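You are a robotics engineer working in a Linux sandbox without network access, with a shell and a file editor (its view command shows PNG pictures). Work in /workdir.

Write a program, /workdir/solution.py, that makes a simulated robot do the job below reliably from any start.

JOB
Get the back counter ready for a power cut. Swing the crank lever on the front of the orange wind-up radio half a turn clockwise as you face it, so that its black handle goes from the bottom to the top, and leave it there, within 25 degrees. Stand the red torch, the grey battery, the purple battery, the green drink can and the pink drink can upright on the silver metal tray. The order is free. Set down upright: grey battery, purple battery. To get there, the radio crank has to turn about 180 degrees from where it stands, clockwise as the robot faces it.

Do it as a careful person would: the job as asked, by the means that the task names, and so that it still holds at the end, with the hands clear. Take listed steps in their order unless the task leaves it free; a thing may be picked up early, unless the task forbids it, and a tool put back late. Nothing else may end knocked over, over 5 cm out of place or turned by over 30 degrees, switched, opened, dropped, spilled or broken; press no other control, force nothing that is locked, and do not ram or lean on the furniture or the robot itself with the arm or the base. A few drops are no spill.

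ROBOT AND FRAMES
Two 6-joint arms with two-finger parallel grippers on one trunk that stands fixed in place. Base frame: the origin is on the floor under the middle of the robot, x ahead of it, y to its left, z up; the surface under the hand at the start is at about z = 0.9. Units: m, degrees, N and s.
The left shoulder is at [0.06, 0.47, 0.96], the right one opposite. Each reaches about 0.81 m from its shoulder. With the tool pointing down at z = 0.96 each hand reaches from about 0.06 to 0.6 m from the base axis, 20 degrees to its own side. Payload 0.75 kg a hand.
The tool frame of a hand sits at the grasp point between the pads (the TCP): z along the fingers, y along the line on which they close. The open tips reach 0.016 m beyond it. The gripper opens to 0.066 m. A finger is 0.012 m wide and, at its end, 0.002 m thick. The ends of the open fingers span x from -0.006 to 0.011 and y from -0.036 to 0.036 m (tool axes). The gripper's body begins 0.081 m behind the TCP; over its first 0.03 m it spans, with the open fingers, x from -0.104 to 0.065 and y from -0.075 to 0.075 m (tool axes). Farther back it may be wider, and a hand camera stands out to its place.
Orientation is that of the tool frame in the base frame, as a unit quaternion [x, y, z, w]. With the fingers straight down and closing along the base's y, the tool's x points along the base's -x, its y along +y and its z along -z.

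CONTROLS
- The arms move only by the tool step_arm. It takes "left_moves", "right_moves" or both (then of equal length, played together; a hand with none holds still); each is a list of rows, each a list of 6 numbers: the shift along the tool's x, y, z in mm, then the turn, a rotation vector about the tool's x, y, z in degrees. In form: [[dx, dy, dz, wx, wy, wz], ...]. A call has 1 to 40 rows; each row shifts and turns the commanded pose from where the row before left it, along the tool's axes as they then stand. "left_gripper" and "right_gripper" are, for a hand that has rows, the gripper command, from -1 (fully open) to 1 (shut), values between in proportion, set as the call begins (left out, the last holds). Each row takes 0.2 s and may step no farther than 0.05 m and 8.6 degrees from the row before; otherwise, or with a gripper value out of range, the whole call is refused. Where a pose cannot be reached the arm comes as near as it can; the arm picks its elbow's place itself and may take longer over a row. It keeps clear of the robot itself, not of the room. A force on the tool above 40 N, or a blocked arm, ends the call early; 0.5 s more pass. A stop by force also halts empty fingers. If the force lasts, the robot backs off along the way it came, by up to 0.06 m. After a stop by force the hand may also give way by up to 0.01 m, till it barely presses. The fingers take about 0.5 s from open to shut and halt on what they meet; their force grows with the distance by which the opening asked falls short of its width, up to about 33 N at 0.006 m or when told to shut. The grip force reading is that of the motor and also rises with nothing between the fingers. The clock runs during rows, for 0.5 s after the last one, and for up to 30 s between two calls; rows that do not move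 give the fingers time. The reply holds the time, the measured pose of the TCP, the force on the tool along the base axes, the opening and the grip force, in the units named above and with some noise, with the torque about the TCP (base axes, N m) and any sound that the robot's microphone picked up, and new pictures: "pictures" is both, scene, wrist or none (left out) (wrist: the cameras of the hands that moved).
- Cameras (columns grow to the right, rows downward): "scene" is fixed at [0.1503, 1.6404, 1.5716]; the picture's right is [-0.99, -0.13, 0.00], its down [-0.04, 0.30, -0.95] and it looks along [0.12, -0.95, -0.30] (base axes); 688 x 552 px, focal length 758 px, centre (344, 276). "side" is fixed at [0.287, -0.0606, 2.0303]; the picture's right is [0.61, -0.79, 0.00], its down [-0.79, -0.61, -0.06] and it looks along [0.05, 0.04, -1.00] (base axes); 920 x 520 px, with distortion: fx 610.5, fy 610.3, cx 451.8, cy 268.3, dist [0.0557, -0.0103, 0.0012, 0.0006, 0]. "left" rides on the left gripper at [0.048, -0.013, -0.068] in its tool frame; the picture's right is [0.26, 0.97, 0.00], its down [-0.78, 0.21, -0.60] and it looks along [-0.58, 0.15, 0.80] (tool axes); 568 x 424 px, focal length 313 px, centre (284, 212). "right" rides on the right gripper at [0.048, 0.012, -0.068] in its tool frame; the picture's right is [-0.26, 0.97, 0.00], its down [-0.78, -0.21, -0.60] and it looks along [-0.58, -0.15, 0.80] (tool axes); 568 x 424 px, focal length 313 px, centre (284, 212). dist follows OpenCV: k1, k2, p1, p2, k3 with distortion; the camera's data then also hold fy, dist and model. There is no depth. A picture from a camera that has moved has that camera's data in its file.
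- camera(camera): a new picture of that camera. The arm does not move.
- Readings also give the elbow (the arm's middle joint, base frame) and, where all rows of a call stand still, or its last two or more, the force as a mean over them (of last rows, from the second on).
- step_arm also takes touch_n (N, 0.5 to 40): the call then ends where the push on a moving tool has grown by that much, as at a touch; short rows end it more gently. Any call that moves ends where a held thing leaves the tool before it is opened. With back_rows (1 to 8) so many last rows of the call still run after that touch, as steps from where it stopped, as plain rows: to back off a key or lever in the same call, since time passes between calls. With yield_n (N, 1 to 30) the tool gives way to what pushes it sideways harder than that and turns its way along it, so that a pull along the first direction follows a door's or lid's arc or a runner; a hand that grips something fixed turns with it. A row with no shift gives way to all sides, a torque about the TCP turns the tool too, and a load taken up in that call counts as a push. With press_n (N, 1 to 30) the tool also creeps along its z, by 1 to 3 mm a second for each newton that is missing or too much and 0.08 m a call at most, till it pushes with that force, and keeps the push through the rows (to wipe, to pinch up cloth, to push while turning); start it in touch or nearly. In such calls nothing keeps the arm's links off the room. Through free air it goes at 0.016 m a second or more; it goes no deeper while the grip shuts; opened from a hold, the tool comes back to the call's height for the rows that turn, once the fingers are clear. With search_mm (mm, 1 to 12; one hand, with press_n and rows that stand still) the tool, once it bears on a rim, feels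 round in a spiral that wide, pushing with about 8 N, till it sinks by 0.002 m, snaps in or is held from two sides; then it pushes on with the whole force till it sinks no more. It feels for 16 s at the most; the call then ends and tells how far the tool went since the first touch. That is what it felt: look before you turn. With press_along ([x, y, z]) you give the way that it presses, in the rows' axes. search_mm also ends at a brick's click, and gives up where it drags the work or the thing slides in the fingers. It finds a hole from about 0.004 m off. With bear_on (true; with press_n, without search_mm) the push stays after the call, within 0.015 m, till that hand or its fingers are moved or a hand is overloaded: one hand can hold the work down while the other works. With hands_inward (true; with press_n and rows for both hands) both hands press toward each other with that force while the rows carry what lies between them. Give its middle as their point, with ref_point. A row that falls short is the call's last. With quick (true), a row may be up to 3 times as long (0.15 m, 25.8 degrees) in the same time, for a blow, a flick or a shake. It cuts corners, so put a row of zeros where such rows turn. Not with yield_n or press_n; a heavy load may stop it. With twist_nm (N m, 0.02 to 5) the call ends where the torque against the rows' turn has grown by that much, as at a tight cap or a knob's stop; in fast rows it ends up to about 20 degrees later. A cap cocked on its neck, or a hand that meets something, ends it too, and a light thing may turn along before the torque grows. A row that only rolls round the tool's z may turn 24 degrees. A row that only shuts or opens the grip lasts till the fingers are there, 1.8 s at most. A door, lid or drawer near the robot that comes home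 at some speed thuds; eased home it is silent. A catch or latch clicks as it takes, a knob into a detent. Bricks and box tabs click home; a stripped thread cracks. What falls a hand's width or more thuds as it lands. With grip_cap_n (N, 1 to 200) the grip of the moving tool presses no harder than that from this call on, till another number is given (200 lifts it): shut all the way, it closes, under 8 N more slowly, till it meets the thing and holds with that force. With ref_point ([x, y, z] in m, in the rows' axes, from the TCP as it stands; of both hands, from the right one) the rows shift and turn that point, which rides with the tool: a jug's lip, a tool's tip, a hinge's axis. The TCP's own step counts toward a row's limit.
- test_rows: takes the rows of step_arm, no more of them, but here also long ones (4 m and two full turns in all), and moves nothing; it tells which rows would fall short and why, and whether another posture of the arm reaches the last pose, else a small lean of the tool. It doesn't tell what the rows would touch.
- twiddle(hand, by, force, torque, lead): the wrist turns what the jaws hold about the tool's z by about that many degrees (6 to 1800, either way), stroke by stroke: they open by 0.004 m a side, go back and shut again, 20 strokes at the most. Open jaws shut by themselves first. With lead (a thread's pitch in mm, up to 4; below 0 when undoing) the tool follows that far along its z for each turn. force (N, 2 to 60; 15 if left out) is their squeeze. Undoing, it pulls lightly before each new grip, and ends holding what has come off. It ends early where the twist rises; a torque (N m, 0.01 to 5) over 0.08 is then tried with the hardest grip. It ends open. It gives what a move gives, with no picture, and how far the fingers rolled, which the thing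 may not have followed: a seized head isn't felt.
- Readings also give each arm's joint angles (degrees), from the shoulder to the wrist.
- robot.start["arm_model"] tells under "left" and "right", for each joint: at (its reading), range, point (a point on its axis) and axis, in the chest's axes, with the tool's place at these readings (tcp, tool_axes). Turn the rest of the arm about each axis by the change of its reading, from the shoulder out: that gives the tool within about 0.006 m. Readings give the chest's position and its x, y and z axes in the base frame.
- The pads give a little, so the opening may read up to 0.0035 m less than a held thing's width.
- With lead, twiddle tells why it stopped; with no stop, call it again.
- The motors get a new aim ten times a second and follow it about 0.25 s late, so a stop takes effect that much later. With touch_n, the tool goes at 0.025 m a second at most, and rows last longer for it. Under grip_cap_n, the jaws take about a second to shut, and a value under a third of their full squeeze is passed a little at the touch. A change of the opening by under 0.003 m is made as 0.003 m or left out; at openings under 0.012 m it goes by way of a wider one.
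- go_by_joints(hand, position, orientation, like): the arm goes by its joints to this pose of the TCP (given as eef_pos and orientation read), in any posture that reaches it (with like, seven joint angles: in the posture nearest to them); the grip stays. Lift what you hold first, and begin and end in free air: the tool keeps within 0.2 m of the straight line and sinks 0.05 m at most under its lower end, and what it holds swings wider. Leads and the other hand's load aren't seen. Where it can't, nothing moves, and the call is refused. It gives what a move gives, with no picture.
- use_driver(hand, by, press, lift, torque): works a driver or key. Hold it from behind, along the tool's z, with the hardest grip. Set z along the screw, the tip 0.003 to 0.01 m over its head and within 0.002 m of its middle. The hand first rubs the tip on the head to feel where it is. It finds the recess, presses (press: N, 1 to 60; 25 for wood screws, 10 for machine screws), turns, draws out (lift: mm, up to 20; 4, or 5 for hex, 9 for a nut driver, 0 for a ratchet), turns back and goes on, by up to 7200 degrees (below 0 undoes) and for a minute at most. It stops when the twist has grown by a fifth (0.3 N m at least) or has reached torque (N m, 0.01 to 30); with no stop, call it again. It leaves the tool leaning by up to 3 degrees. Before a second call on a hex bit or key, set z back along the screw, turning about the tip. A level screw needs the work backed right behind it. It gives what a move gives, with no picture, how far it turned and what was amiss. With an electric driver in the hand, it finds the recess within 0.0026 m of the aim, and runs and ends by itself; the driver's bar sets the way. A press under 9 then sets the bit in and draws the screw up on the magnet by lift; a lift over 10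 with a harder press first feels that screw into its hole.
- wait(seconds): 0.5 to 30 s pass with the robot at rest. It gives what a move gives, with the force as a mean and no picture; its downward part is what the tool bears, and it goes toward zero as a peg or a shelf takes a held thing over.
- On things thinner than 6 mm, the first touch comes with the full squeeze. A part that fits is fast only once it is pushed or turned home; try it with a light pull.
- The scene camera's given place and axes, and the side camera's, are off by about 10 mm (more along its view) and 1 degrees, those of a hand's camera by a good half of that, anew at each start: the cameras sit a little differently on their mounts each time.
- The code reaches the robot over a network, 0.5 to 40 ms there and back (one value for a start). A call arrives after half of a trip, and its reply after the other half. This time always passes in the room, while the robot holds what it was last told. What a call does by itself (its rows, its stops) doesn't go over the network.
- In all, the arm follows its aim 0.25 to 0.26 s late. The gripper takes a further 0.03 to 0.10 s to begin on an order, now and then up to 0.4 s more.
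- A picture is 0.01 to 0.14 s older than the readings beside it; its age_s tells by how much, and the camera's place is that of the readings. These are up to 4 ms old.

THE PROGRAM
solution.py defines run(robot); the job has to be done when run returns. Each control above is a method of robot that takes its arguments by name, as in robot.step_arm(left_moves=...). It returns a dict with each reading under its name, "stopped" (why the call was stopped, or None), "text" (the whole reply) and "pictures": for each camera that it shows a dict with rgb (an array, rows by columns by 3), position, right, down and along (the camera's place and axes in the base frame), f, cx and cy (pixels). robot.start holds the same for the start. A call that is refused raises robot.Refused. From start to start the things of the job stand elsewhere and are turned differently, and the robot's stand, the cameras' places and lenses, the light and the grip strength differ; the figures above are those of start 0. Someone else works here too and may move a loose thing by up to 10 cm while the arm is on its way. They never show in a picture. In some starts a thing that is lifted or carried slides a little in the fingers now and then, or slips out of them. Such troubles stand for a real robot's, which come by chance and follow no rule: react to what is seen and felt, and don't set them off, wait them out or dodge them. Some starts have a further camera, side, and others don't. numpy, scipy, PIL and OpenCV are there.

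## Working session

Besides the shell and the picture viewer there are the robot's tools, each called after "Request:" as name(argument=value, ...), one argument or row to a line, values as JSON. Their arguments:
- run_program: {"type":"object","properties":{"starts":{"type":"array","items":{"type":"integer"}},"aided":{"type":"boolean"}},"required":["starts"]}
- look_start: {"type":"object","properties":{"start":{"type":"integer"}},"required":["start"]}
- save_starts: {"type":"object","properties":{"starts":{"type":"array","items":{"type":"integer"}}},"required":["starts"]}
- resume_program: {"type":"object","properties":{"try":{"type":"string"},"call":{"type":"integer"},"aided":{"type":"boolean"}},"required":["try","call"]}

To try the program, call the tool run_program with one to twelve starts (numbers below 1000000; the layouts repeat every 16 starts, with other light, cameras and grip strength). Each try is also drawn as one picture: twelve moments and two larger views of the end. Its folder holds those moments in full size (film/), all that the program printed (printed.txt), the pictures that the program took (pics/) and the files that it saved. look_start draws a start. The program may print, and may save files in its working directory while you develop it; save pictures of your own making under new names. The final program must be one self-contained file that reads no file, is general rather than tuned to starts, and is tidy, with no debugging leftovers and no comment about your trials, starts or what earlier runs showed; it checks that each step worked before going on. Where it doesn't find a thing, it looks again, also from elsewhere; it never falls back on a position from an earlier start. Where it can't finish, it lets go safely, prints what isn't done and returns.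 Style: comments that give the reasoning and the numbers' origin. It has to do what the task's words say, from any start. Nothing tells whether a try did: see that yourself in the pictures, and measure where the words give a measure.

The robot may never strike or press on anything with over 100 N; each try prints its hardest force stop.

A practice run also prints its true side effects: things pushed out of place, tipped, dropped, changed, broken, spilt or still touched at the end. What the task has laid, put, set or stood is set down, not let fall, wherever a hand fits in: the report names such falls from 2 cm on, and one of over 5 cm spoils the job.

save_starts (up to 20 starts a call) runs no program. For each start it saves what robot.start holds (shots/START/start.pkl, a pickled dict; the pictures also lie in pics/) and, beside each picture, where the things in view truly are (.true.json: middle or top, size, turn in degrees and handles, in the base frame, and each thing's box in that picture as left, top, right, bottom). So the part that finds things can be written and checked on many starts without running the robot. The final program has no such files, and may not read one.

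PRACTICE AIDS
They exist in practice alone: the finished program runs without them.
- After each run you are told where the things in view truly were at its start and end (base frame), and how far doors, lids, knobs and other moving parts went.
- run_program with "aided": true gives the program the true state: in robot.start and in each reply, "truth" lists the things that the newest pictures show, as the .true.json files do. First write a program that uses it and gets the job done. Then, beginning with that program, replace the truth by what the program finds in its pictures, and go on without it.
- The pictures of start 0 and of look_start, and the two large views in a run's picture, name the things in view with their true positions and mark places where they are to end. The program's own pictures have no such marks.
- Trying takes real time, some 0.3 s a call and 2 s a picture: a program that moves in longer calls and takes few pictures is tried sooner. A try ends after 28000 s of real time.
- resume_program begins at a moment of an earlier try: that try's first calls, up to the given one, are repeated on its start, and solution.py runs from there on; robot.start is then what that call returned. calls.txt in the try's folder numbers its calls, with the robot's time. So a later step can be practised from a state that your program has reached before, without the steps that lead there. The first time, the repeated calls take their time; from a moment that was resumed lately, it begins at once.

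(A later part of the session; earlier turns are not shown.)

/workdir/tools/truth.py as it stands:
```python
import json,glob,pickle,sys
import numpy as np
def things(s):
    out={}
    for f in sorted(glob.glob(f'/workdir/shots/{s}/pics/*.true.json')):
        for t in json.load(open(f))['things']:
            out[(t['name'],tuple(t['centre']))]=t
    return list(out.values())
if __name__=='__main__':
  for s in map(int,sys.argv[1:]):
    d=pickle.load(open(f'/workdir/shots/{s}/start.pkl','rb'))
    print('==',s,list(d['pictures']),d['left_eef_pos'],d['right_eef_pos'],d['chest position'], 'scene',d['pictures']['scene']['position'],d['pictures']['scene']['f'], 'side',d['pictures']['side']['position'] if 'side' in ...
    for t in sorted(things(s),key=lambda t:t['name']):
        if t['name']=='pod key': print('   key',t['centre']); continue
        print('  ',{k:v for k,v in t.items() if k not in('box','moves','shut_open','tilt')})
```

View /workdir/view/sc_a.png

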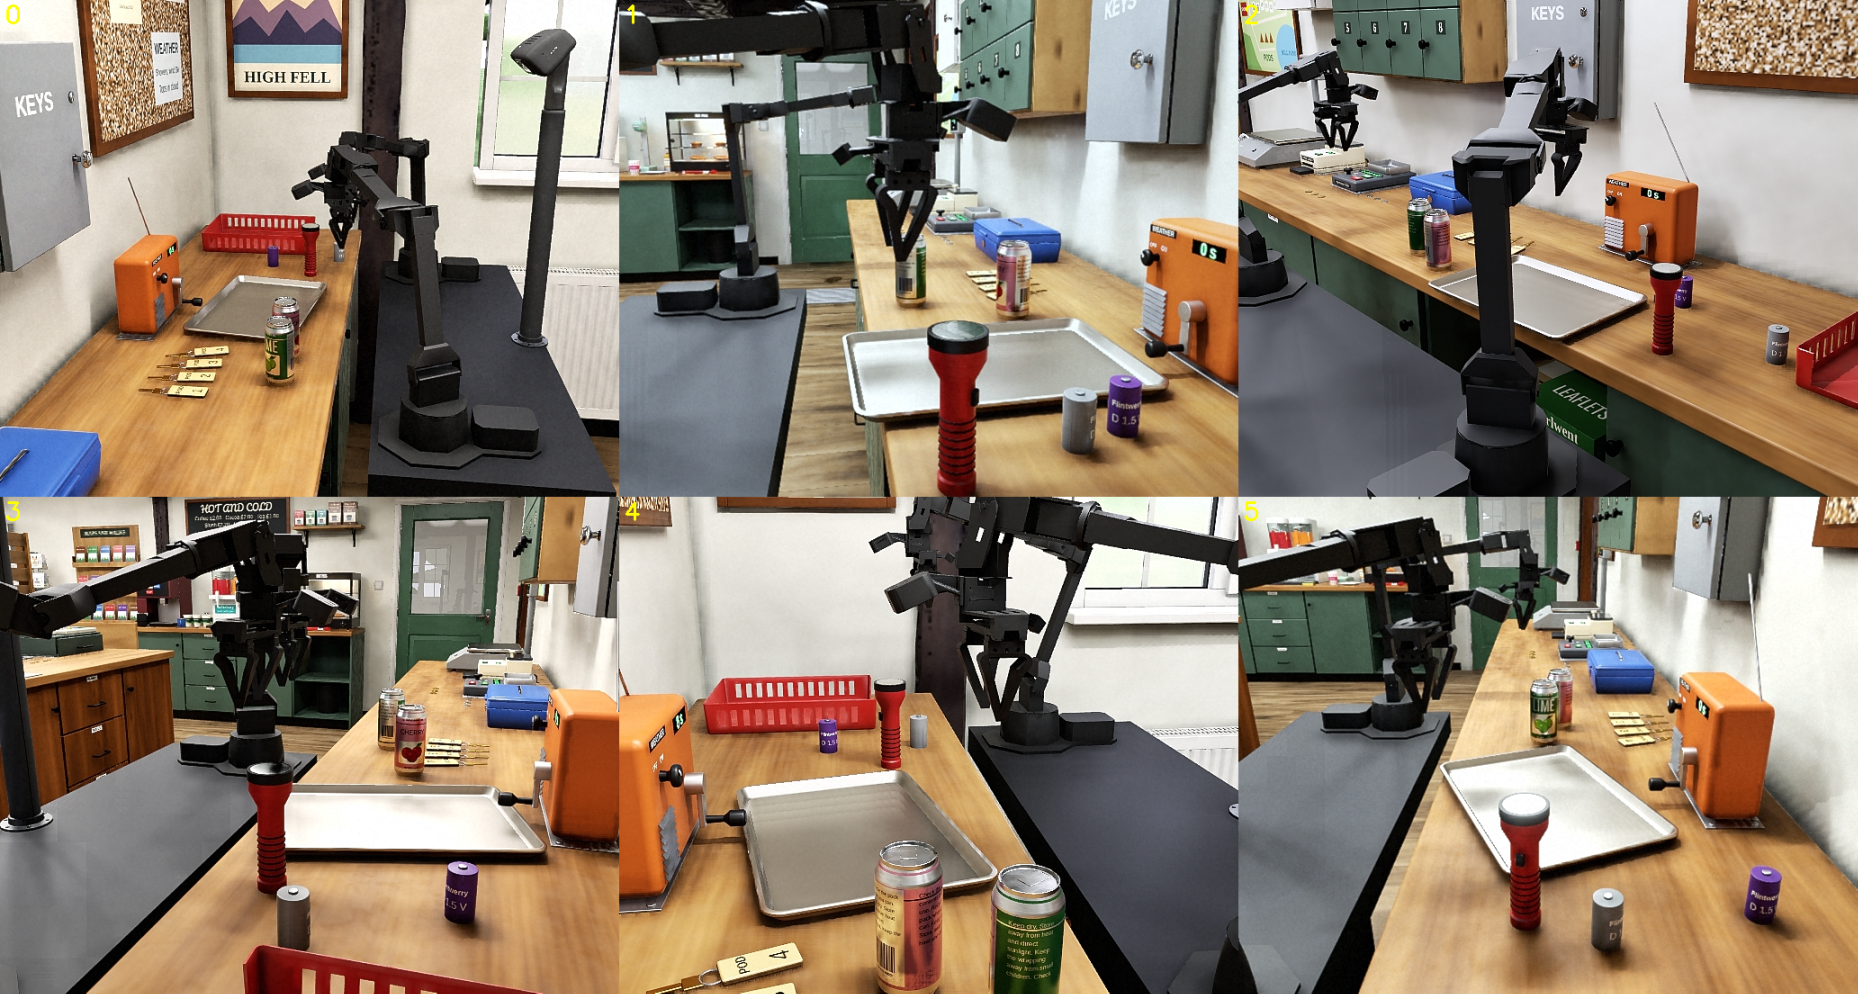

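View /workdir/view/sc_b.png

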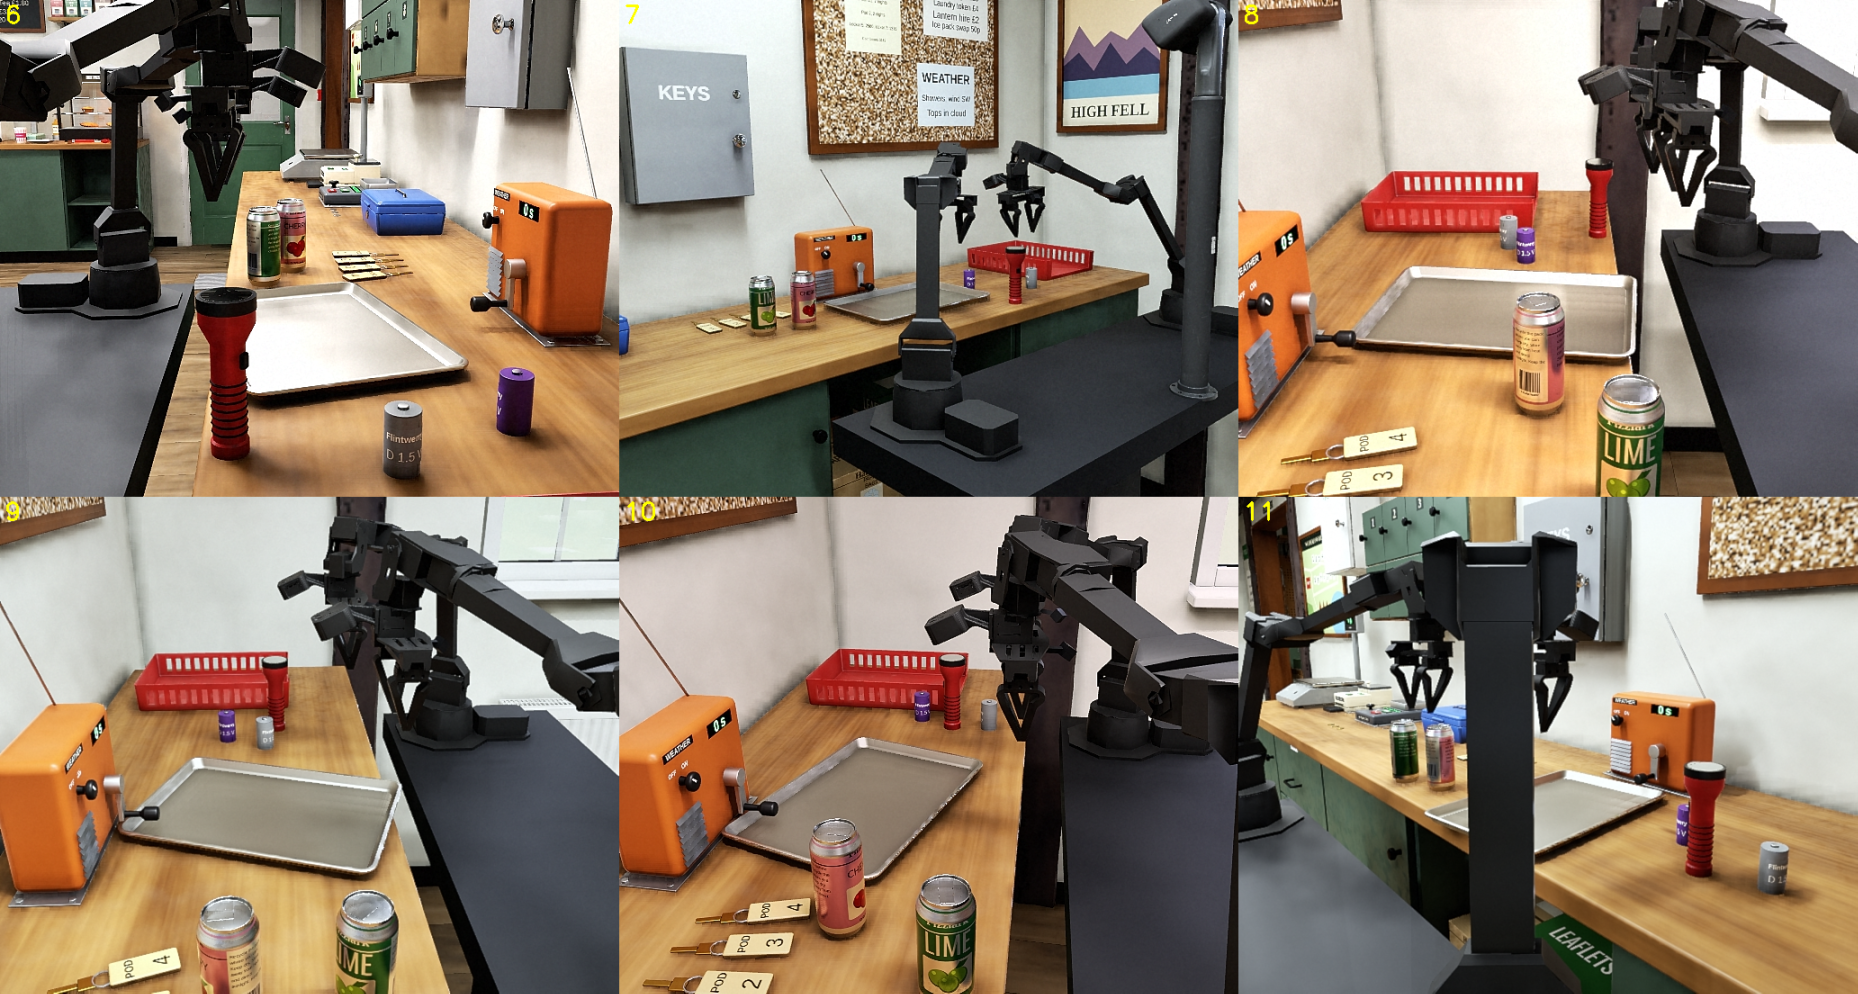

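View /workdir/view/side.png

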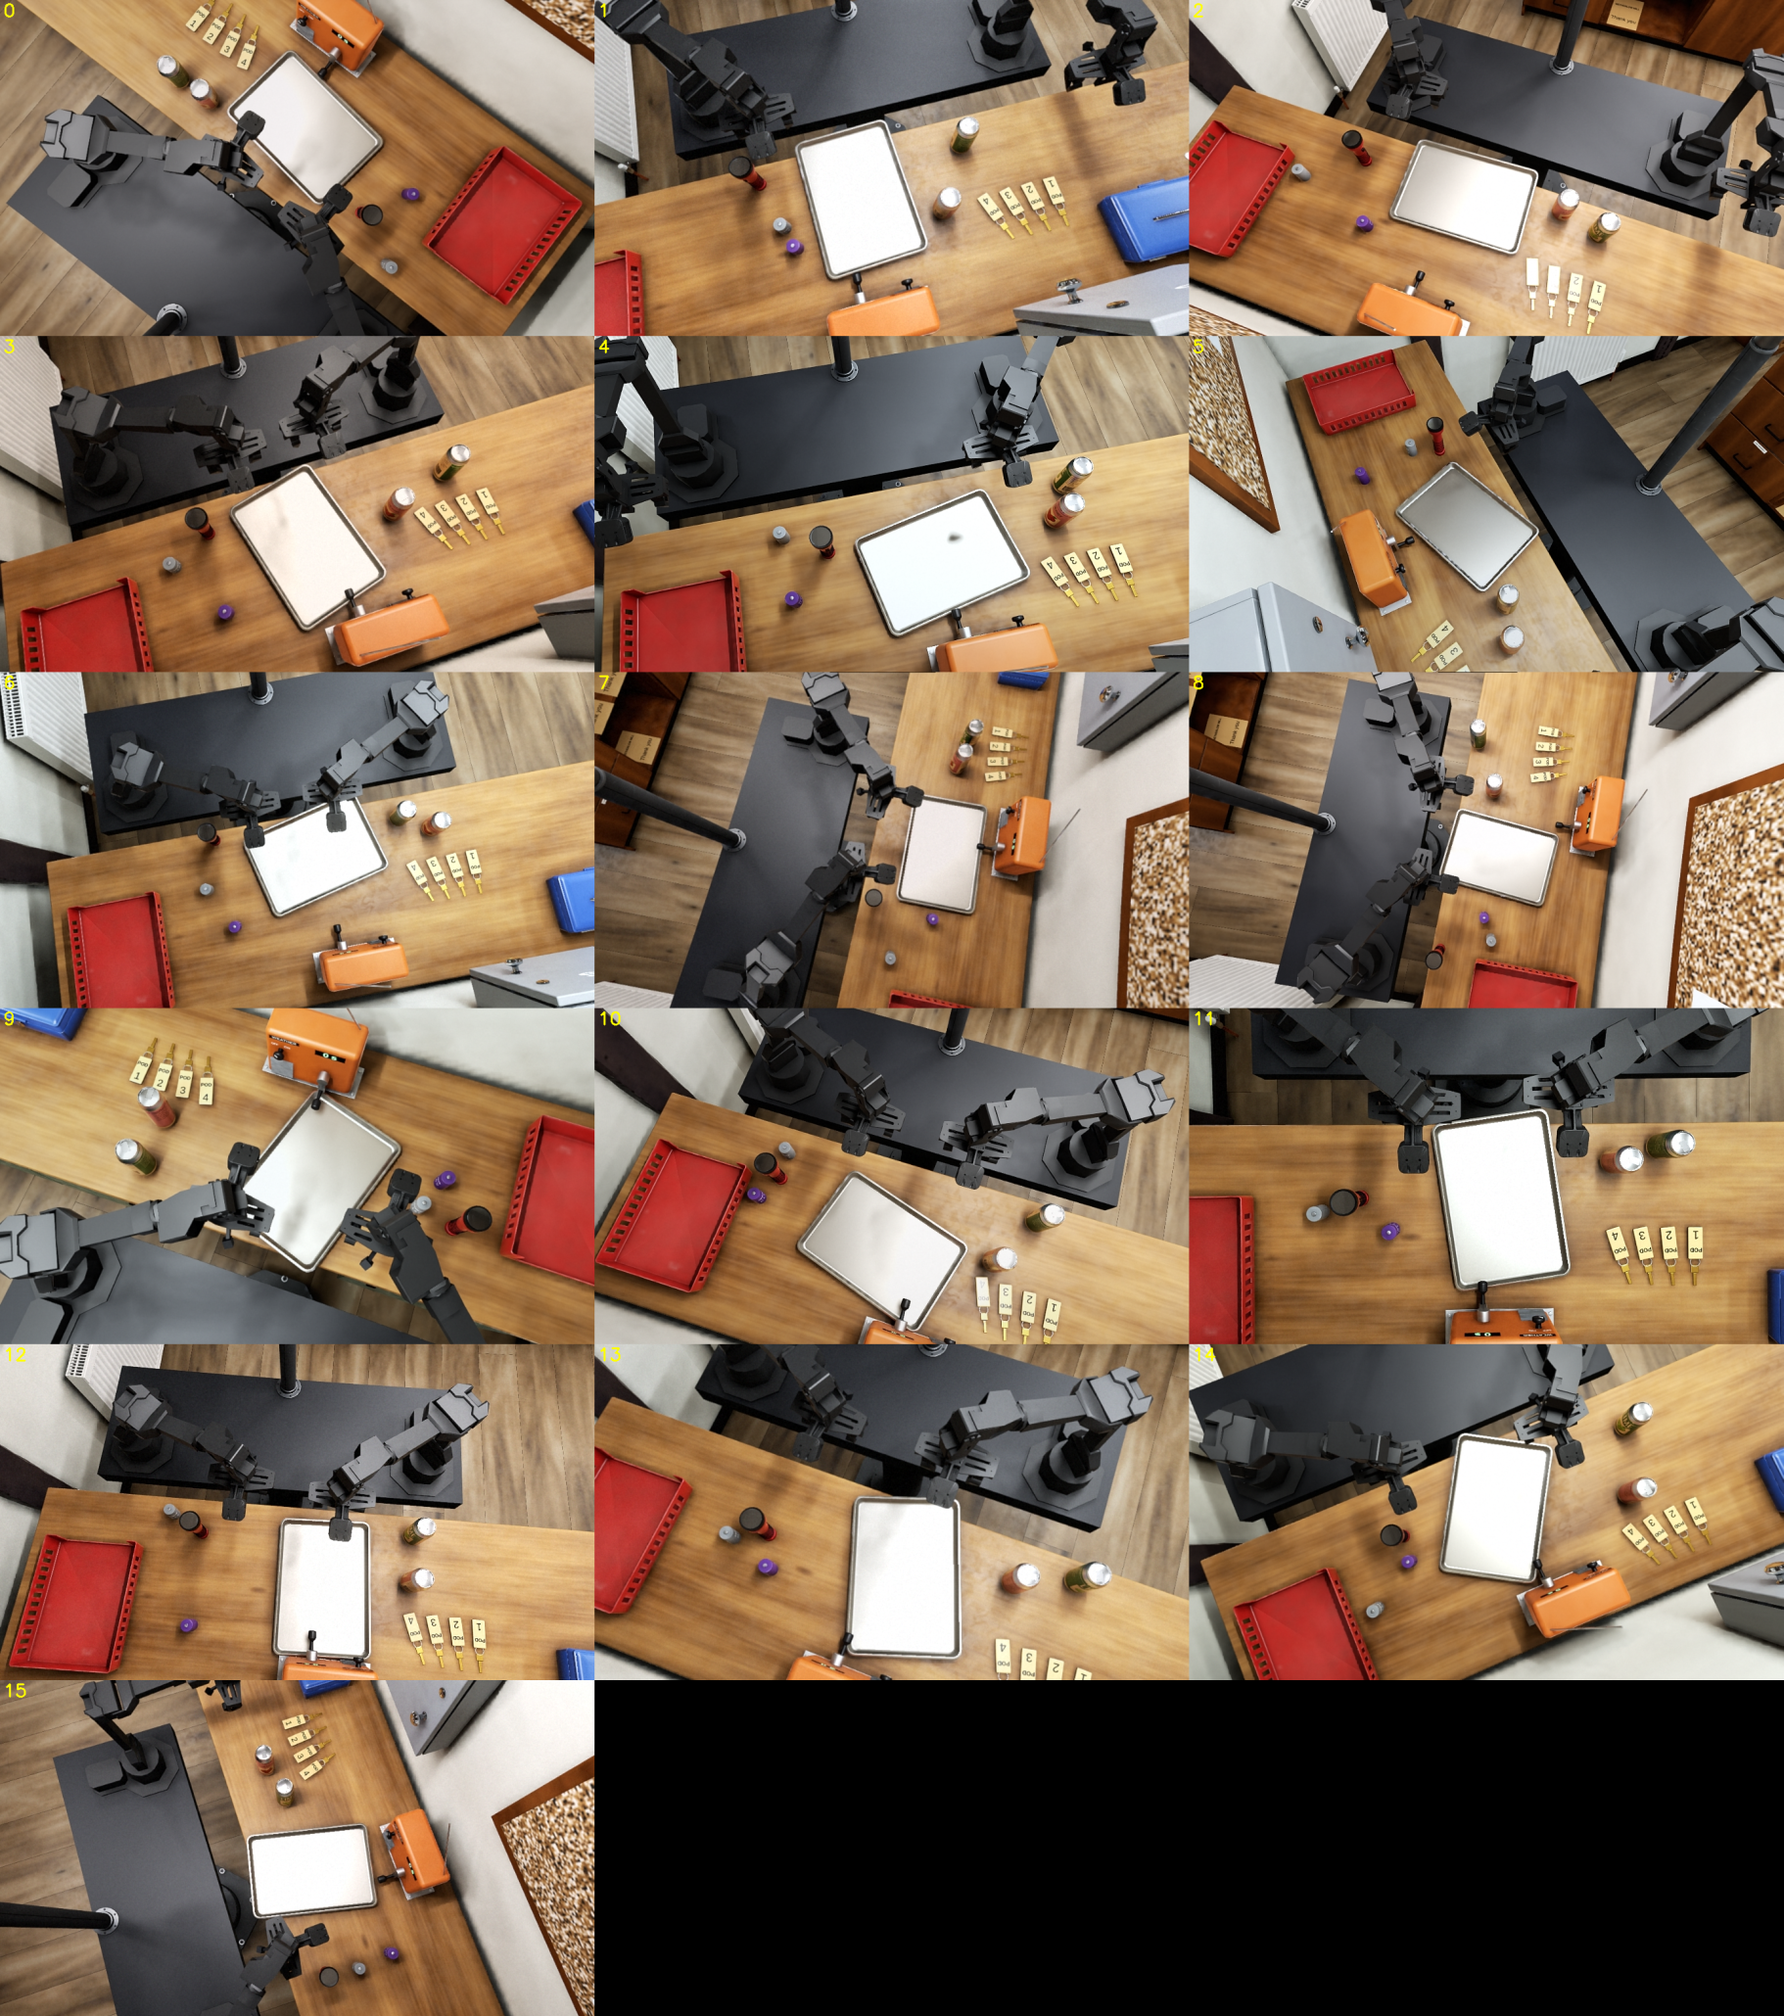

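Request:
save_starts(
  starts=[16,17,18,19,20,21,22,23,24,25,26,27,28,29,30,31,32,33,34,35],
)

```text
shots/16: start.pkl, pics/000_scene.true.json, pics/000_right.true.json, pics/000_left.true.json, pics/000_side.true.json
shots/17: start.pkl, pics/000_scene.true.json, pics/000_right.true.json, pics/000_left.true.json, pics/000_side.true.json
shots/18: start.pkl, pics/000_scene.true.json, pics/000_right.true.json, pics/000_left.true.json, pics/000_side.true.json
shots/19: start.pkl, pics/000_scene.true.json, pics/000_right.true.json, pics/000_left.true.json, pics/000_side.true.json
shots/20: start.pkl, pics/000_scene.true.json, pics/000_right.true.json, pics/000_left.true.json, pics/000_side.true.json
shots/21: start.pkl, pics/000_scene.true.json, pics/000_right.true.json, pics/000_left.true.json, pics/000_side.true.json
shots/22: start.pkl, pics/000_scene.true.json, pics/000_right.true.json, pics/000_left.true.json, pics/000_side.true.json
shots/23: start.pkl, pics/000_scene.true.json, pics/000_right.true.json, pics/000_left.true.json, pics/000_side.true.json
shots/24: start.pkl, pics/000_scene.true.json, pics/000_right.true.json, pics/000_left.true.json, pics/000_side.true.json
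shots/25: start.pkl, pics/000_scene.true.json, pics/000_right.true.json, pics/000_left.true.json, pics/000_side.true.json
shots/26: start.pkl, pics/000_scene.true.json, pics/000_right.true.json, pics/000_left.true.json, pics/000_side.true.json
shots/27: start.pkl, pics/000_scene.true.json, pics/000_right.true.json, pics/000_left.true.json, pics/000_side.true.json
shots/28: start.pkl, pics/000_scene.true.json, pics/000_right.true.json, pics/000_left.true.json, pics/000_side.true.json
shots/29: start.pkl, pics/000_scene.true.json, pics/000_right.true.json, pics/000_left.true.json, pics/000_side.true.json
shots/30: start.pkl, pics/000_scene.true.json, pics/000_right.true.json, pics/000_left.true.json, pics/000_side.true.json
shots/31: start.pkl, pics/000_scene.true.json, pics/000_right.true.json, pics/000_left.true.json, pics/000_side.true.json
shots/32: start.pkl, pics/000_scene.true.json, pics/000_right.true.json, pics/000_left.true.json, pics/000_side.true.json
shots/33: start.pkl, pics/000_scene.true.json, pics/000_right.true.json, pics/000_left.true.json, pics/000_side.true.json
shots/34: start.pkl, pics/000_scene.true.json, pics/000_right.true.json, pics/000_left.true.json, pics/000_side.true.json
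shots/35: start.pkl, pics/000_scene.true.json, pics/000_right.true.json, pics/000_left.true.json, pics/000_side.true.json
```

```bash
cd /workdir; python3 tools/truth.py $(seq 16 35) | grep -E "==|torch'|crank" | cut -c1-220
```

```text
== 16 ['scene', 'right', 'left', 'side'] [0.3134, 0.1666, 1.1137] [0.3137, -0.1652, 1.1142] [0.0001, -0.0, 0.9602] scene [0.2235 0.9451 1.279 ] 758.3 side [ 0.641  -0.2171  1.9616] [0.06, 0.47, 0.0]
   {'name': 'radio crank', 'centre': [0.657, 0.09, 0.961], 'handles': [[0.623, 0.09, 0.935]], 'axis': [1.0, 0.0, 0.0], 'pivot': [0.685, 0.09, 0.985], 'now': 0.0}
   {'name': 'torch', 'centre': [0.38, -0.243, 0.975], 'size': [0.054, 0.054, 0.15], 'yaw': 52.0, 'foot_top_z': [0.9, 1.05]}
== 17 ['scene', 'right', 'left', 'side'] [0.284, 0.0605, 1.1132] [0.3345, -0.2515, 1.1148] [0.0001, 0.0001, 0.96] scene [ 0.681  -0.825   1.2775] 647.1 side [ 0.5755 -0.0927  1.8839] [0.06, 0.47, 0.0]
   {'name': 'radio crank', 'centre': [0.707, -0.16, 0.961], 'handles': [[0.673, -0.16, 0.935]], 'axis': [1.0, 0.0, 0.0], 'pivot': [0.735, -0.16, 0.985], 'now': 0.0}
   {'name': 'torch', 'centre': [0.362, -0.361, 0.975], 'size': [0.054, 0.054, 0.15], 'yaw': 51.0, 'foot_top_z': [0.9, 1.05]}
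== 18 ['scene', 'right', 'left', 'side'] [0.3005, 0.4704, 1.1572] [0.271, -0.229, 1.1675] [-0.0001, 0.0001, 0.9598] scene [ 0.7438 -0.9952  1.3834] 635.9 side [ 0.5481 -0.3589  2.0504] [0.06, 0.47, 0.0]
   {'name': 'radio crank', 'centre': [0.707, -0.16, 0.961], 'handles': [[0.673, -0.16, 0.935]], 'axis': [1.0, 0.0, 0.0], 'pivot': [0.735, -0.16, 0.985], 'now': 0.0}
   {'name': 'torch', 'centre': [0.41, -0.465, 0.975], 'size': [0.054, 0.054, 0.15], 'yaw': -179.0, 'foot_top_z': [0.9, 1.05]}
== 19 ['scene', 'right', 'left', 'side'] [0.2638, 0.1219, 1.1136] [0.2744, -0.0931, 1.1134] [0.0, 0.0002, 0.9601] scene [ 0.3376 -0.8145  1.3079] 735.8 side [ 0.4991 -0.2089  1.9558] [0.06, 0.47, 0.0]
   {'name': 'radio crank', 'centre': [0.657, 0.09, 0.961], 'handles': [[0.623, 0.09, 0.935]], 'axis': [1.0, 0.0, 0.0], 'pivot': [0.685, 0.09, 0.985], 'now': 0.0}
   {'name': 'torch', 'centre': [0.35, -0.215, 0.975], 'size': [0.054, 0.054, 0.15], 'yaw': -152.0, 'foot_top_z': [0.9, 1.05]}
== 20 ['scene', 'right', 'left', 'side'] [0.2958, 0.196, 1.1149] [0.2812, -0.0732, 1.1133] [-0.0, -0.0, 0.96] scene [0.2319 1.8145 1.3714] 758.3 side [ 0.3564 -0.2103  1.9872] [0.06, 0.47, 0.0]
   {'name': 'radio crank', 'centre': [0.657, 0.14, 0.961], 'handles': [[0.623, 0.14, 0.935]], 'axis': [1.0, 0.0, 0.0], 'pivot': [0.685, 0.14, 0.985], 'now': 0.0}
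   {'name': 'torch', 'centre': [0.402, -0.143, 0.975], 'size': [0.054, 0.054, 0.15], 'yaw': 105.0, 'foot_top_z': [0.9, 1.05]}
== 21 ['scene', 'right', 'left', 'side'] [0.3962, 0.4709, 1.1106] [0.35, -0.3321, 1.1149] [-0.0, -0.0001, 0.9599] scene [ 0.4035 -0.9219  1.2526] 596.9 side [0.4058 0.2238 2.0009] [0.06, 0.47, 0.0]
   {'name': 'radio crank', 'centre': [0.657, -0.11, 0.961], 'handles': [[0.623, -0.11, 0.935]], 'axis': [1.0, 0.0, 0.0], 'pivot': [0.685, -0.11, 0.985], 'now': 0.0}
   {'name': 'torch', 'centre': [0.416, -0.398, 0.975], 'size': [0.054, 0.054, 0.15], 'yaw': -16.0, 'foot_top_z': [0.9, 1.05]}
== 22 ['scene', 'right', 'left', 'side'] [0.2636, 0.1224, 1.1145] [0.2845, -0.0578, 1.1124] [-0.0001, 0.0001, 0.9601] scene [ 0.471  -0.7777  1.3304] 728.4 side [0.4786 0.1729 1.9811] [0.06, 0.47, 0.0]
   {'name': 'radio crank', 'centre': [0.657, 0.09, 0.961], 'handles': [[0.623, 0.09, 0.935]], 'axis': [1.0, 0.0, 0.0], 'pivot': [0.685, 0.09, 0.985], 'now': 0.0}
   {'name': 'torch', 'centre': [0.285, -0.231, 0.975], 'size': [0.054, 0.054, 0.15], 'yaw': 58.0, 'foot_top_z': [0.9, 1.05]}
== 23 ['scene', 'right', 'left', 'side'] [0.2902, 0.2038, 1.1147] [0.2774, -0.0853, 1.1126] [0.0001, -0.0001, 0.9598] scene [0.2597 1.0103 1.3134] 758.3 side [ 0.5471 -0.1226  1.9794] [0.06, 0.47, 0.0]
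   {'name': 'radio crank', 'centre': [0.707, 0.14, 0.961], 'handles': [[0.673, 0.14, 0.935]], 'axis': [1.0, 0.0, 0.0], 'pivot': [0.735, 0.14, 0.985], 'now': 0.0}
   {'name': 'torch', 'centre': [0.354, -0.107, 0.975], 'size': [0.054, 0.054, 0.15], 'yaw': -111.0, 'foot_top_z': [0.9, 1.05]}
== 24 ['scene', 'right', 'left', 'side'] [0.2684, 0.111, 1.1147] [0.3111, -0.1685, 1.1141] [0.0, 0.0001, 0.96] scene [0.4661 0.9221 1.3107] 758.3 side [ 0.6605 -0.2163  1.9526] [0.06, 0.47, 0.0]
   {'name': 'radio crank', 'centre': [0.707, 0.14, 0.961], 'handles': [[0.673, 0.14, 0.935]], 'axis': [1.0, 0.0, 0.0], 'pivot': [0.735, 0.14, 0.985], 'now': 0.0}
   {'name': 'torch', 'centre': [0.334, -0.369, 0.975], 'size': [0.054, 0.054, 0.15], 'yaw': 44.0, 'foot_top_z': [0.9, 1.05]}
== 25 ['scene', 'right', 'left', 'side'] [0.277, 0.0884, 1.1142] [0.2588, -0.1308, 1.1141] [-0.0001, -0.0, 0.9599] scene [ 0.6034 -0.8448  1.2389] 680.7 side [ 0.6002 -0.0567  1.9586] [0.06, 0.47, 0.0]
   {'name': 'radio crank', 'centre': [0.657, 0.04, 0.961], 'handles': [[0.623, 0.04, 0.935]], 'axis': [1.0, 0.0, 0.0], 'pivot': [0.685, 0.04, 0.985], 'now': 0.0}
   {'name': 'torch', 'centre': [0.442, -0.361, 0.975], 'size': [0.054, 0.054, 0.15], 'yaw': 6.0, 'foot_top_z': [0.9, 1.05]}
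== 26 ['scene', 'right', 'left', 'side'] [0.2639, 0.1208, 1.1139] [0.2695, -0.1087, 1.1145] [-0.0001, 0.0, 0.96] scene [0.2937 0.8312 1.4135] 670.5 side [ 0.6474 -0.1343  1.9328] [0.06, 0.47, 0.0]
   {'name': 'radio crank', 'centre': [0.657, 0.09, 0.961], 'handles': [[0.623, 0.09, 0.935]], 'axis': [1.0, 0.0, 0.0], 'pivot': [0.685, 0.09, 0.985], 'now': 0.0}
   {'name': 'torch', 'centre': [0.409, -0.344, 0.975], 'size': [0.054, 0.054, 0.15], 'yaw': 66.0, 'foot_top_z': [0.9, 1.05]}
== 27 ['scene', 'right', 'left', 'side'] [0.2713, 0.1033, 1.1135] [0.3058, -0.1798, 1.1145] [0.0001, 0.0, 0.9599] scene [ 0.3091 -0.8809  1.2668] 737.5 side [ 0.5919 -0.0931  1.9446] [0.06, 0.47, 0.0]
   {'name': 'radio crank', 'centre': [0.707, -0.06, 0.961], 'handles': [[0.673, -0.06, 0.935]], 'axis': [1.0, 0.0, 0.0], 'pivot': [0.735, -0.06, 0.985], 'now': 0.0}
   {'name': 'torch', 'centre': [0.474, -0.337, 0.975], 'size': [0.054, 0.054, 0.15], 'yaw': -178.0, 'foot_top_z': [0.9, 1.05]}
== 28 ['scene', 'right', 'left', 'side'] [0.3077, 0.1754, 1.1142] [0.2814, -0.072, 1.1137] [0.0, 0.0001, 0.96] scene [0.4217 0.9828 1.2896] 758.3 side [ 0.5166 -0.0114  2.0228] [0.06, 0.47, 0.0]
   {'name': 'radio crank', 'centre': [0.657, 0.14, 0.961], 'handles': [[0.623, 0.14, 0.935]], 'axis': [1.0, 0.0, 0.0], 'pivot': [0.685, 0.14, 0.985], 'now': 0.0}
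   {'name': 'torch', 'centre': [0.361, -0.21, 0.975], 'size': [0.054, 0.054, 0.15], 'yaw': 24.0, 'foot_top_z': [0.9, 1.05]}
== 29 ['scene', 'right', 'left', 'side'] [0.2988, 0.1909, 1.114] [0.2826, -0.067, 1.1127] [-0.0, -0.0, 0.9602] scene [ 0.2983 -0.7664  1.2134] 758.3 side [ 0.5169 -0.0666  1.9806] [0.06, 0.47, 0.0]
   {'name': 'radio crank', 'centre': [0.707, 0.09, 0.961], 'handles': [[0.673, 0.09, 0.935]], 'axis': [1.0, 0.0, 0.0], 'pivot': [0.735, 0.09, 0.985], 'now': 0.0}
   {'name': 'torch', 'centre': [0.511, -0.193, 0.975], 'size': [0.054, 0.054, 0.15], 'yaw': -20.0, 'foot_top_z': [0.9, 1.05]}
== 30 ['scene', 'right', 'left', 'side'] [0.3126, 0.1682, 1.1145] [0.2759, -0.0889, 1.1127] [-0.0001, -0.0002, 0.96] scene [ 0.5553 -0.7293  1.4407] 590.4 side [0.5562 0.1871 1.9811] [0.06, 0.47, 0.0]
   {'name': 'radio crank', 'centre': [0.657, 0.14, 0.961], 'handles': [[0.623, 0.14, 0.935]], 'axis': [1.0, 0.0, 0.0], 'pivot': [0.685, 0.14, 0.985], 'now': 0.0}
   {'name': 'torch', 'centre': [0.411, -0.17, 0.975], 'size': [0.054, 0.054, 0.15], 'yaw': -66.0, 'foot_top_z': [0.9, 1.05]}
== 31 ['scene', 'right', 'left', 'side'] [0.2871, 0.0462, 1.1135] [0.2863, -0.2093, 1.1145] [0.0001, -0.0001, 0.9599] scene [0.2965 0.828  1.3563] 758.3 side [0.1915 0.0378 1.9502] [0.06, 0.47, 0.0]
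   {'name': 'radio crank', 'centre': [0.707, -0.16, 0.961], 'handles': [[0.673, -0.16, 0.935]], 'axis': [1.0, 0.0, 0.0], 'pivot': [0.735, -0.16, 0.985], 'now': 0.0}
   {'name': 'torch', 'centre': [0.419, -0.373, 0.975], 'size': [0.054, 0.054, 0.15], 'yaw': 103.0, 'foot_top_z': [0.9, 1.05]}
== 32 ['scene', 'right', 'left', 'side'] [0.2562, 0.654, 1.142] [0.269, -0.1087, 1.1138] [0.0001, 0.0, 0.96] scene [-1.1385  1.7839  1.5888] 758.3 side [ 0.1601 -0.1107  2.0753] [0.06, 0.47, 0.0]
   {'name': 'radio crank', 'centre': [0.657, 0.09, 0.961], 'handles': [[0.623, 0.09, 0.935]], 'axis': [1.0, 0.0, 0.0], 'pivot': [0.685, 0.09, 0.985], 'now': 0.0}
   {'name': 'torch', 'centre': [0.38, -0.243, 0.975], 'size': [0.054, 0.054, 0.15], 'yaw': 52.0, 'foot_top_z': [0.9, 1.05]}
== 33 ['scene', 'right', 'left', 'side'] [0.3961, 0.4695, 1.1101] [0.3344, -0.2519, 1.1149] [0.0001, -0.0002, 0.9601] scene [ 0.1228 -0.7832  1.2831] 758.3 side [0.4553 0.1855 1.9612] [0.06, 0.47, 0.0]
   {'name': 'radio crank', 'centre': [0.707, -0.16, 0.961], 'handles': [[0.673, -0.16, 0.935]], 'axis': [1.0, 0.0, 0.0], 'pivot': [0.735, -0.16, 0.985], 'now': 0.0}
   {'name': 'torch', 'centre': [0.362, -0.361, 0.975], 'size': [0.054, 0.054, 0.15], 'yaw': 51.0, 'foot_top_z': [0.9, 1.05]}
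== 34 ['scene', 'right', 'left', 'side'] [0.3962, 0.4708, 1.1096] [0.3581, -0.2998, 1.1145] [0.0, 0.0001, 0.9599] scene [-0.4407 -1.1175  1.3092] 758.3 side [0.4798 0.0414 2.088 ] [0.06, 0.47, 0.0]
   {'name': 'radio crank', 'centre': [0.708, -0.16, 0.961], 'handles': [[0.673, -0.16, 0.935]], 'axis': [1.0, 0.0, 0.0], 'pivot': [0.735, -0.16, 0.985], 'now': 0.0}
   {'name': 'torch', 'centre': [0.41, -0.465, 0.975], 'size': [0.054, 0.054, 0.15], 'yaw': -179.0, 'foot_top_z': [0.9, 1.05]}
== 35 ['scene', 'right', 'left', 'side'] [0.2635, 0.123, 1.1138] [0.2693, -0.1067, 1.1137] [0.0001, -0.0002, 0.9601] scene [-0.2043 -0.6012  1.2744] 733.1 side [0.6056 0.3533 1.9427] [0.06, 0.47, 0.0]
   {'name': 'radio crank', 'centre': [0.657, 0.09, 0.961], 'handles': [[0.623, 0.09, 0.935]], 'axis': [1.0, 0.0, 0.0], 'pivot': [0.685, 0.09, 0.985], 'now': 0.0}
   {'name': 'torch', 'centre': [0.35, -0.215, 0.975], 'size': [0.054, 0.054, 0.15], 'yaw': -152.0, 'foot_top_z': [0.9, 1.05]}
```

```bash
cd /workdir; mkdir -p dev; cat > dev/base.py <<'E'
import numpy as np, cv2, pickle, time
from scipy.spatial.transform import Rotation as Rot

def rotv(v): return cv2.Rodrigues(np.asarray(v,float).reshape(3))[0]
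def logr(R): return Rot.from_matrix(R).as_rotvec()
def Rz(d): return rotv([0,0,np.radians(d)])
def Ry(d): return rotv([0,np.radians(d),0])
def Rx(d): return rotv([np.radians(d),0,0])
DOWN=np.diag([-1.,1,-1])
def tool(az,lean,roll=0):
    "fingers lean from straight down toward azimuth az"
    return Rz(az)@Ry(-lean)@DOWN@Rz(roll)
SH={'left':np.array([.06,.47,.96]),'right':np.array([.06,-.47,.96])}
def azim(h,p): return np.degrees(np.arctan2(p[1]-SH[h][1],p[0]-SH[h][0]))
def fk(model,q,chest=(0,0,.96)):
    R=np.array(model['tool_axes']).T; p=np.array(model['tcp'],float)
    for i in range(6,-1,-1):
        a=np.array(model['axis'][i])
        if not a.any(): continue
        Q=rotv(a/np.linalg.norm(a)*np.radians(q[i]-model['at'][i])); c=np.array(model['point'][i])
        p=c+Q@(p-c); R=Q@R
    return p+chest,R
def ik(h,p,R):
    s=1 if h=='right' else -1
    w=p-.2*R[:,2]-SH[h]
    az=np.arctan2(w[1],w[0]); r=np.hypot(w[0],w[1]); d=np.linalg.norm(w)
    a,b=.3059,.3
    if d>a+b: return None
    bend=np.arccos((d*d-a*a-b*b)/(2*a*b))
    up=np.arctan2(r,w[2])-np.arctan2(b*np.sin(bend),a+b*np.cos(bend))
    F=Rz(np.degrees(az))@Ry(np.degrees(up+bend))
    M=F.T@R
    q5=np.arctan2(M[1,2],M[0,2]); q6=np.arccos(np.clip(M[2,2],-1,1))
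    if abs(q5)>np.pi/2: q5-=np.pi*np.sign(q5); q6=-q6
    N=(rotv([0,0,q5])@rotv([0,q6,0])).T@M
    q7=np.arctan2(N[1,0],N[0,0])
    q=np.degrees([s*az,up,0,bend,s*q5,q6,s*q7]); q[1]-=11.2; q[3]+=11.2
    return q

class Exp:
    def __init__(s,robot):
        s.r=robot; s.last=robot.start; s.log=[]; s.n=0
        s.cmd={h:s.pose(h) for h in SH}
        s.keep('start',robot.start)
    def pose(s,h):
        return np.array(s.last[h+'_eef_pos']),Rot.from_quat(s.last[h+'_orientation']).as_matrix()
    def keep(s,tag,rep):
        if 'left_eef_pos' in rep: s.last=rep
        d={k:v for k,v in rep.items()}; d['tag']=tag; d['cmd']=dict(s.cmd)
        s.log.append(d); return rep
    def rows(s,a,b,step=.04,turn=7,n=None):
        (p0,R0),(p1,R1)=a,b
        w=logr(R0.T@R1)
        n=n or max(1,int(np.ceil(max(np.linalg.norm(p1-p0)/step,np.degrees(np.linalg.norm(w))/turn))))
        return [list(((R0@rotv(w*k/n)).T@(p1-p0)/n*1000))+list(np.degrees(w)/n) for k in range(n)]
    def go(s,h,p,R,tag='',pics='none',step=.04,hold=2,**kw):
        p=np.array(p,float)
        rows=s.rows(s.cmd[h],(p,R),step)+[[0]*6]*hold
        rows=[[float(x) for x in r] for r in rows]
        while rows:
            part,rows=rows[:40],rows[40:]
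            rep=s.r.step_arm(**{h+'_moves':part},pictures=pics if not rows else 'none',**kw)
        s.cmd[h]=(p,R); s.keep(tag,rep); s.show(h,tag)
        return rep
    def show(s,h,tag=''):
        p,R=s.pose(h); pc,Rc=s.cmd[h]; L=s.last
        print(f"{tag:10s} {h} t={L['time']:.1f} p={p.round(4)} e={((p-pc)*1000).round(1)} r={np.degrees(logr(R@Rc.T)).round(1)} F={L[h+'_ft_force']} w={L[h+'_width']} g={L[h+'_finger_force']} q={L[h+'_joint angles']} stop={L['stopped']}")
    def cam(s,c,tag=''):
        return s.keep(tag,s.r.camera(camera=c))
    def save(s): pickle.dump(s.log,open('log.pkl','wb'))
E
cat > dev/t_ik.py <<'E'
from base import *
d=pickle.load(open('/workdir/shots/0/start.pkl','rb'))
for h in SH:
    p=np.array(d[h+'_eef_pos']);R=Rot.from_quat(d[h+'_orientation']).as_matrix()
    print(ik(h,p,R).round(1),d[h+'_joint angles'])
    for t in range(3):
        q=np.array([20,0,0,90,20,40,30.])+np.random.randn(7)*10*[1,1,0,1,1,1,1]
        p,R=fk(d['arm_model'][h],q); print(q.round(1),ik(h,p,R).round(1))
for lean in(0,20,30,45,60,75):
  for z in (.94,1.0):
    print('lean',lean,z)
    for r in(.24,.3,.4,.55,.6,.65,.7,.75):
        q=ik('right',np.array([.06+r,-.47,z]),tool(0,lean))
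        print('   ',r,None if q is None else q[[1,3,5]].round(),end='')
    print()
E
cd dev; python3 t_ik.py
```

```text
[ 6.030e+01  1.740e+01  0.000e+00  5.620e+01 -1.000e-01  1.071e+02
  6.030e+01] [60.3, 17.4, 0.0, 56.2, -0.1, 107.1, 60.3]
[ 9.9  4.9  0.  88.4 23.3 39.7  3.8] [ 9.9  4.9  0.  88.4 23.3 39.7  3.8]
[25.4  3.   0.  82.4 22.1 48.7 26. ] [25.4  3.   0.  82.5 22.  48.7 26.1]
[ 38.  -17.3   0.   84.8  14.   32.9  39.9] [ 38.  -17.3   0.   84.9  13.9  32.9  40. ]
[ 5.970e+01  8.600e+00  0.000e+00  6.860e+01 -1.000e-01  1.034e+02
  5.950e+01] [59.6, 8.5, 0.0, 68.7, 0.0, 103.4, 59.5]
[22.2 11.5  0.  95.9 24.9 28.5 24.3] [22.2 11.5  0.  95.9 24.9 28.5 24.4]
[21.7  5.8  0.  85.1 27.5 47.2 34.8] [21.8  5.7  0.  85.1 27.5 47.1 34.9]
[ 10.4 -14.8   0.   84.   -0.2  33.5  27.9] [ 10.5 -14.8   0.   84.   -0.3  33.4  28. ]
lean 0 0.94
    0.24 [-17. 132.  66.]    0.3 [ -6. 121.  65.]    0.4 [11. 98. 70.]    0.55 [44. 46. 91.]    0.6 None    0.65 None    0.7 None    0.75 None
lean 0 1.0
    0.24 [-21. 123.  78.]    0.3 [-10. 113.  77.]    0.4 [ 9. 91. 81.]    0.55 [ 47.  27. 106.]    0.6 None    0.65 None    0.7 None    0.75 None
lean 20 0.94
    0.24 [-31. 145.  46.]    0.3 [-18. 135.  43.]    0.4 [  0. 116.  44.]    0.55 [27. 77. 56.]    0.6 [38. 57. 64.]    0.65 [60. 16. 84.]    0.7 None    0.75 None
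lean 20 1.0
    0.24 [-35. 135.  60.]    0.3 [-22. 126.  56.]    0.4 [ -3. 108.  55.]    0.55 [25. 68. 67.]    0.6 [38. 46. 76.]    0.65 None    0.7 None    0.75 None
lean 30 0.94
    0.24 [-37. 151.  36.]    0.3 [-23. 142.  31.]    0.4 [ -4. 124.  30.]    0.55 [22. 88. 40.]    0.6 [32. 72. 46.]    0.65 [44. 50. 56.]    0.7 None    0.75 None
lean 30 1.0
    0.24 [-42. 141.  50.]    0.3 [-28. 134.  45.]    0.4 [ -8. 116.  42.]    0.55 [19. 81. 50.]    0.6 [30. 64. 57.]    0.65 [45. 38. 68.]    0.7 None    0.75 None
lean 45 0.94
    0.24 [-45. 161.  19.]    0.3 [-28. 153.  10.]    0.4 [ -7. 135.   7.]    0.55 [ 18. 102.  16.]    0.6 [26. 88. 21.]    0.65 [35. 72. 28.]    0.7 [47. 50. 38.]    0.75 None
lean 45 1.0
    0.24 [-51. 151.  35.]    0.3 [-35. 144.  26.]    0.4 [-14. 128.  21.]    0.55 [13. 96. 26.]    0.6 [22. 82. 31.]    0.65 [32. 65. 37.]    0.7 [47. 40. 49.]    0.75 None
lean 60 0.94
    0.24 [-48. 171.  -3.]    0.3 [-27. 163. -16.]    0.4 [ -6. 144. -18.]    0.55 [ 17. 112.  -9.]    0.6 [ 25. 100.  -4.]    0.65 [33. 85.  2.]    0.7 [42. 68. 10.]    0.75 [55. 43. 22.]
lean 60 1.0
    0.24 [-59. 162.  17.]    0.3 [-39. 155.   4.]    0.4 [-16. 139.  -3.]    0.55 [ 11. 108.   1.]    0.6 [19. 96.  5.]    0.65 [28. 81. 11.]    0.7 [38. 63. 19.]    0.75 [54. 34. 32.]
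lean 75 0.94
    0.24 [-34. 181. -41.]    0.3 [-14. 170. -51.]    0.4 [  2. 151. -48.]    0.55 [ 21. 119. -34.]    0.6 [ 27. 107. -29.]    0.65 [ 34.  93. -22.]    0.7 [ 43.  77. -15.]    0.75 [53. 57. -5.]
lean 75 1.0
    0.24 [-61. 172.  -5.]    0.3 [-36. 164. -23.]    0.4 [-12. 147. -31.]    0.55 [ 13. 116. -24.]    0.6 [ 20. 104. -19.]    0.65 [ 28.  91. -14.]    0.7 [37. 75. -7.]    0.75 [48. 54.  3.]
```

```bash
cd /workdir; cat > dev/e1.py <<'E'
def run(robot):
    e=Exp(robot)
    try:
        for h in SH:
            for i in range(2):
                e.keep('zero',robot.step_arm(**{h+'_moves':[[0]*6]*2})); e.show(h,'zero')
        for h,s in(('left',1),('right',-1)):
            p,R=e.cmd[h]
            e.go(h,[p[0],p[1],1.2],R,'up')
            for az,r,z,lean in((-50,.3,1.25,0),(-25,.25,1.25,0),(0,.22,1.25,0),(-25,.22,1.25,-15),(-25,.22,1.15,20),(-45,.4,1.15,30),(-40,.55,1.1,45),(-45,.55,1.0,45),(-45,.45,1.0,30),(-45,.45,1.2,30),(-10,.25,1.25,0)):
                az*=s
                p=SH[h]+Rz(az)@[r,0,0]; p[2]=z
                e.go(h,p,tool(az,lean),'view',pics='wrist')
                if r==.55 and z==1.0: e.cam('scene'); e.cam('side')
            # small steps
            p,R=e.cmd[h]
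            for d in([2,0,0],[4,0,0],[6,0,0],[0,0,0],[0,2,0],[0,4,0],[0,6,0],[0,0,0],[0,0,2],[0,0,4],[0,0,6],[0,0,0],[0,0,-4]):
                e.go(h,p+np.array(d)/1000,R,'small')
            e.go(h,p,R,'shut',pics='wrist',hold=5,**{h+'_gripper':1})
            e.go(h,p,R,'half',pics='wrist',hold=5,**{h+'_gripper':0})
            e.go(h,p,R,'open',pics='wrist',hold=5,**{h+'_gripper':-1})
        print(e.last['text'])
    finally:
        e.save()
E
cat dev/base.py dev/e1.py > solution.py
```

```text
(no output)
```

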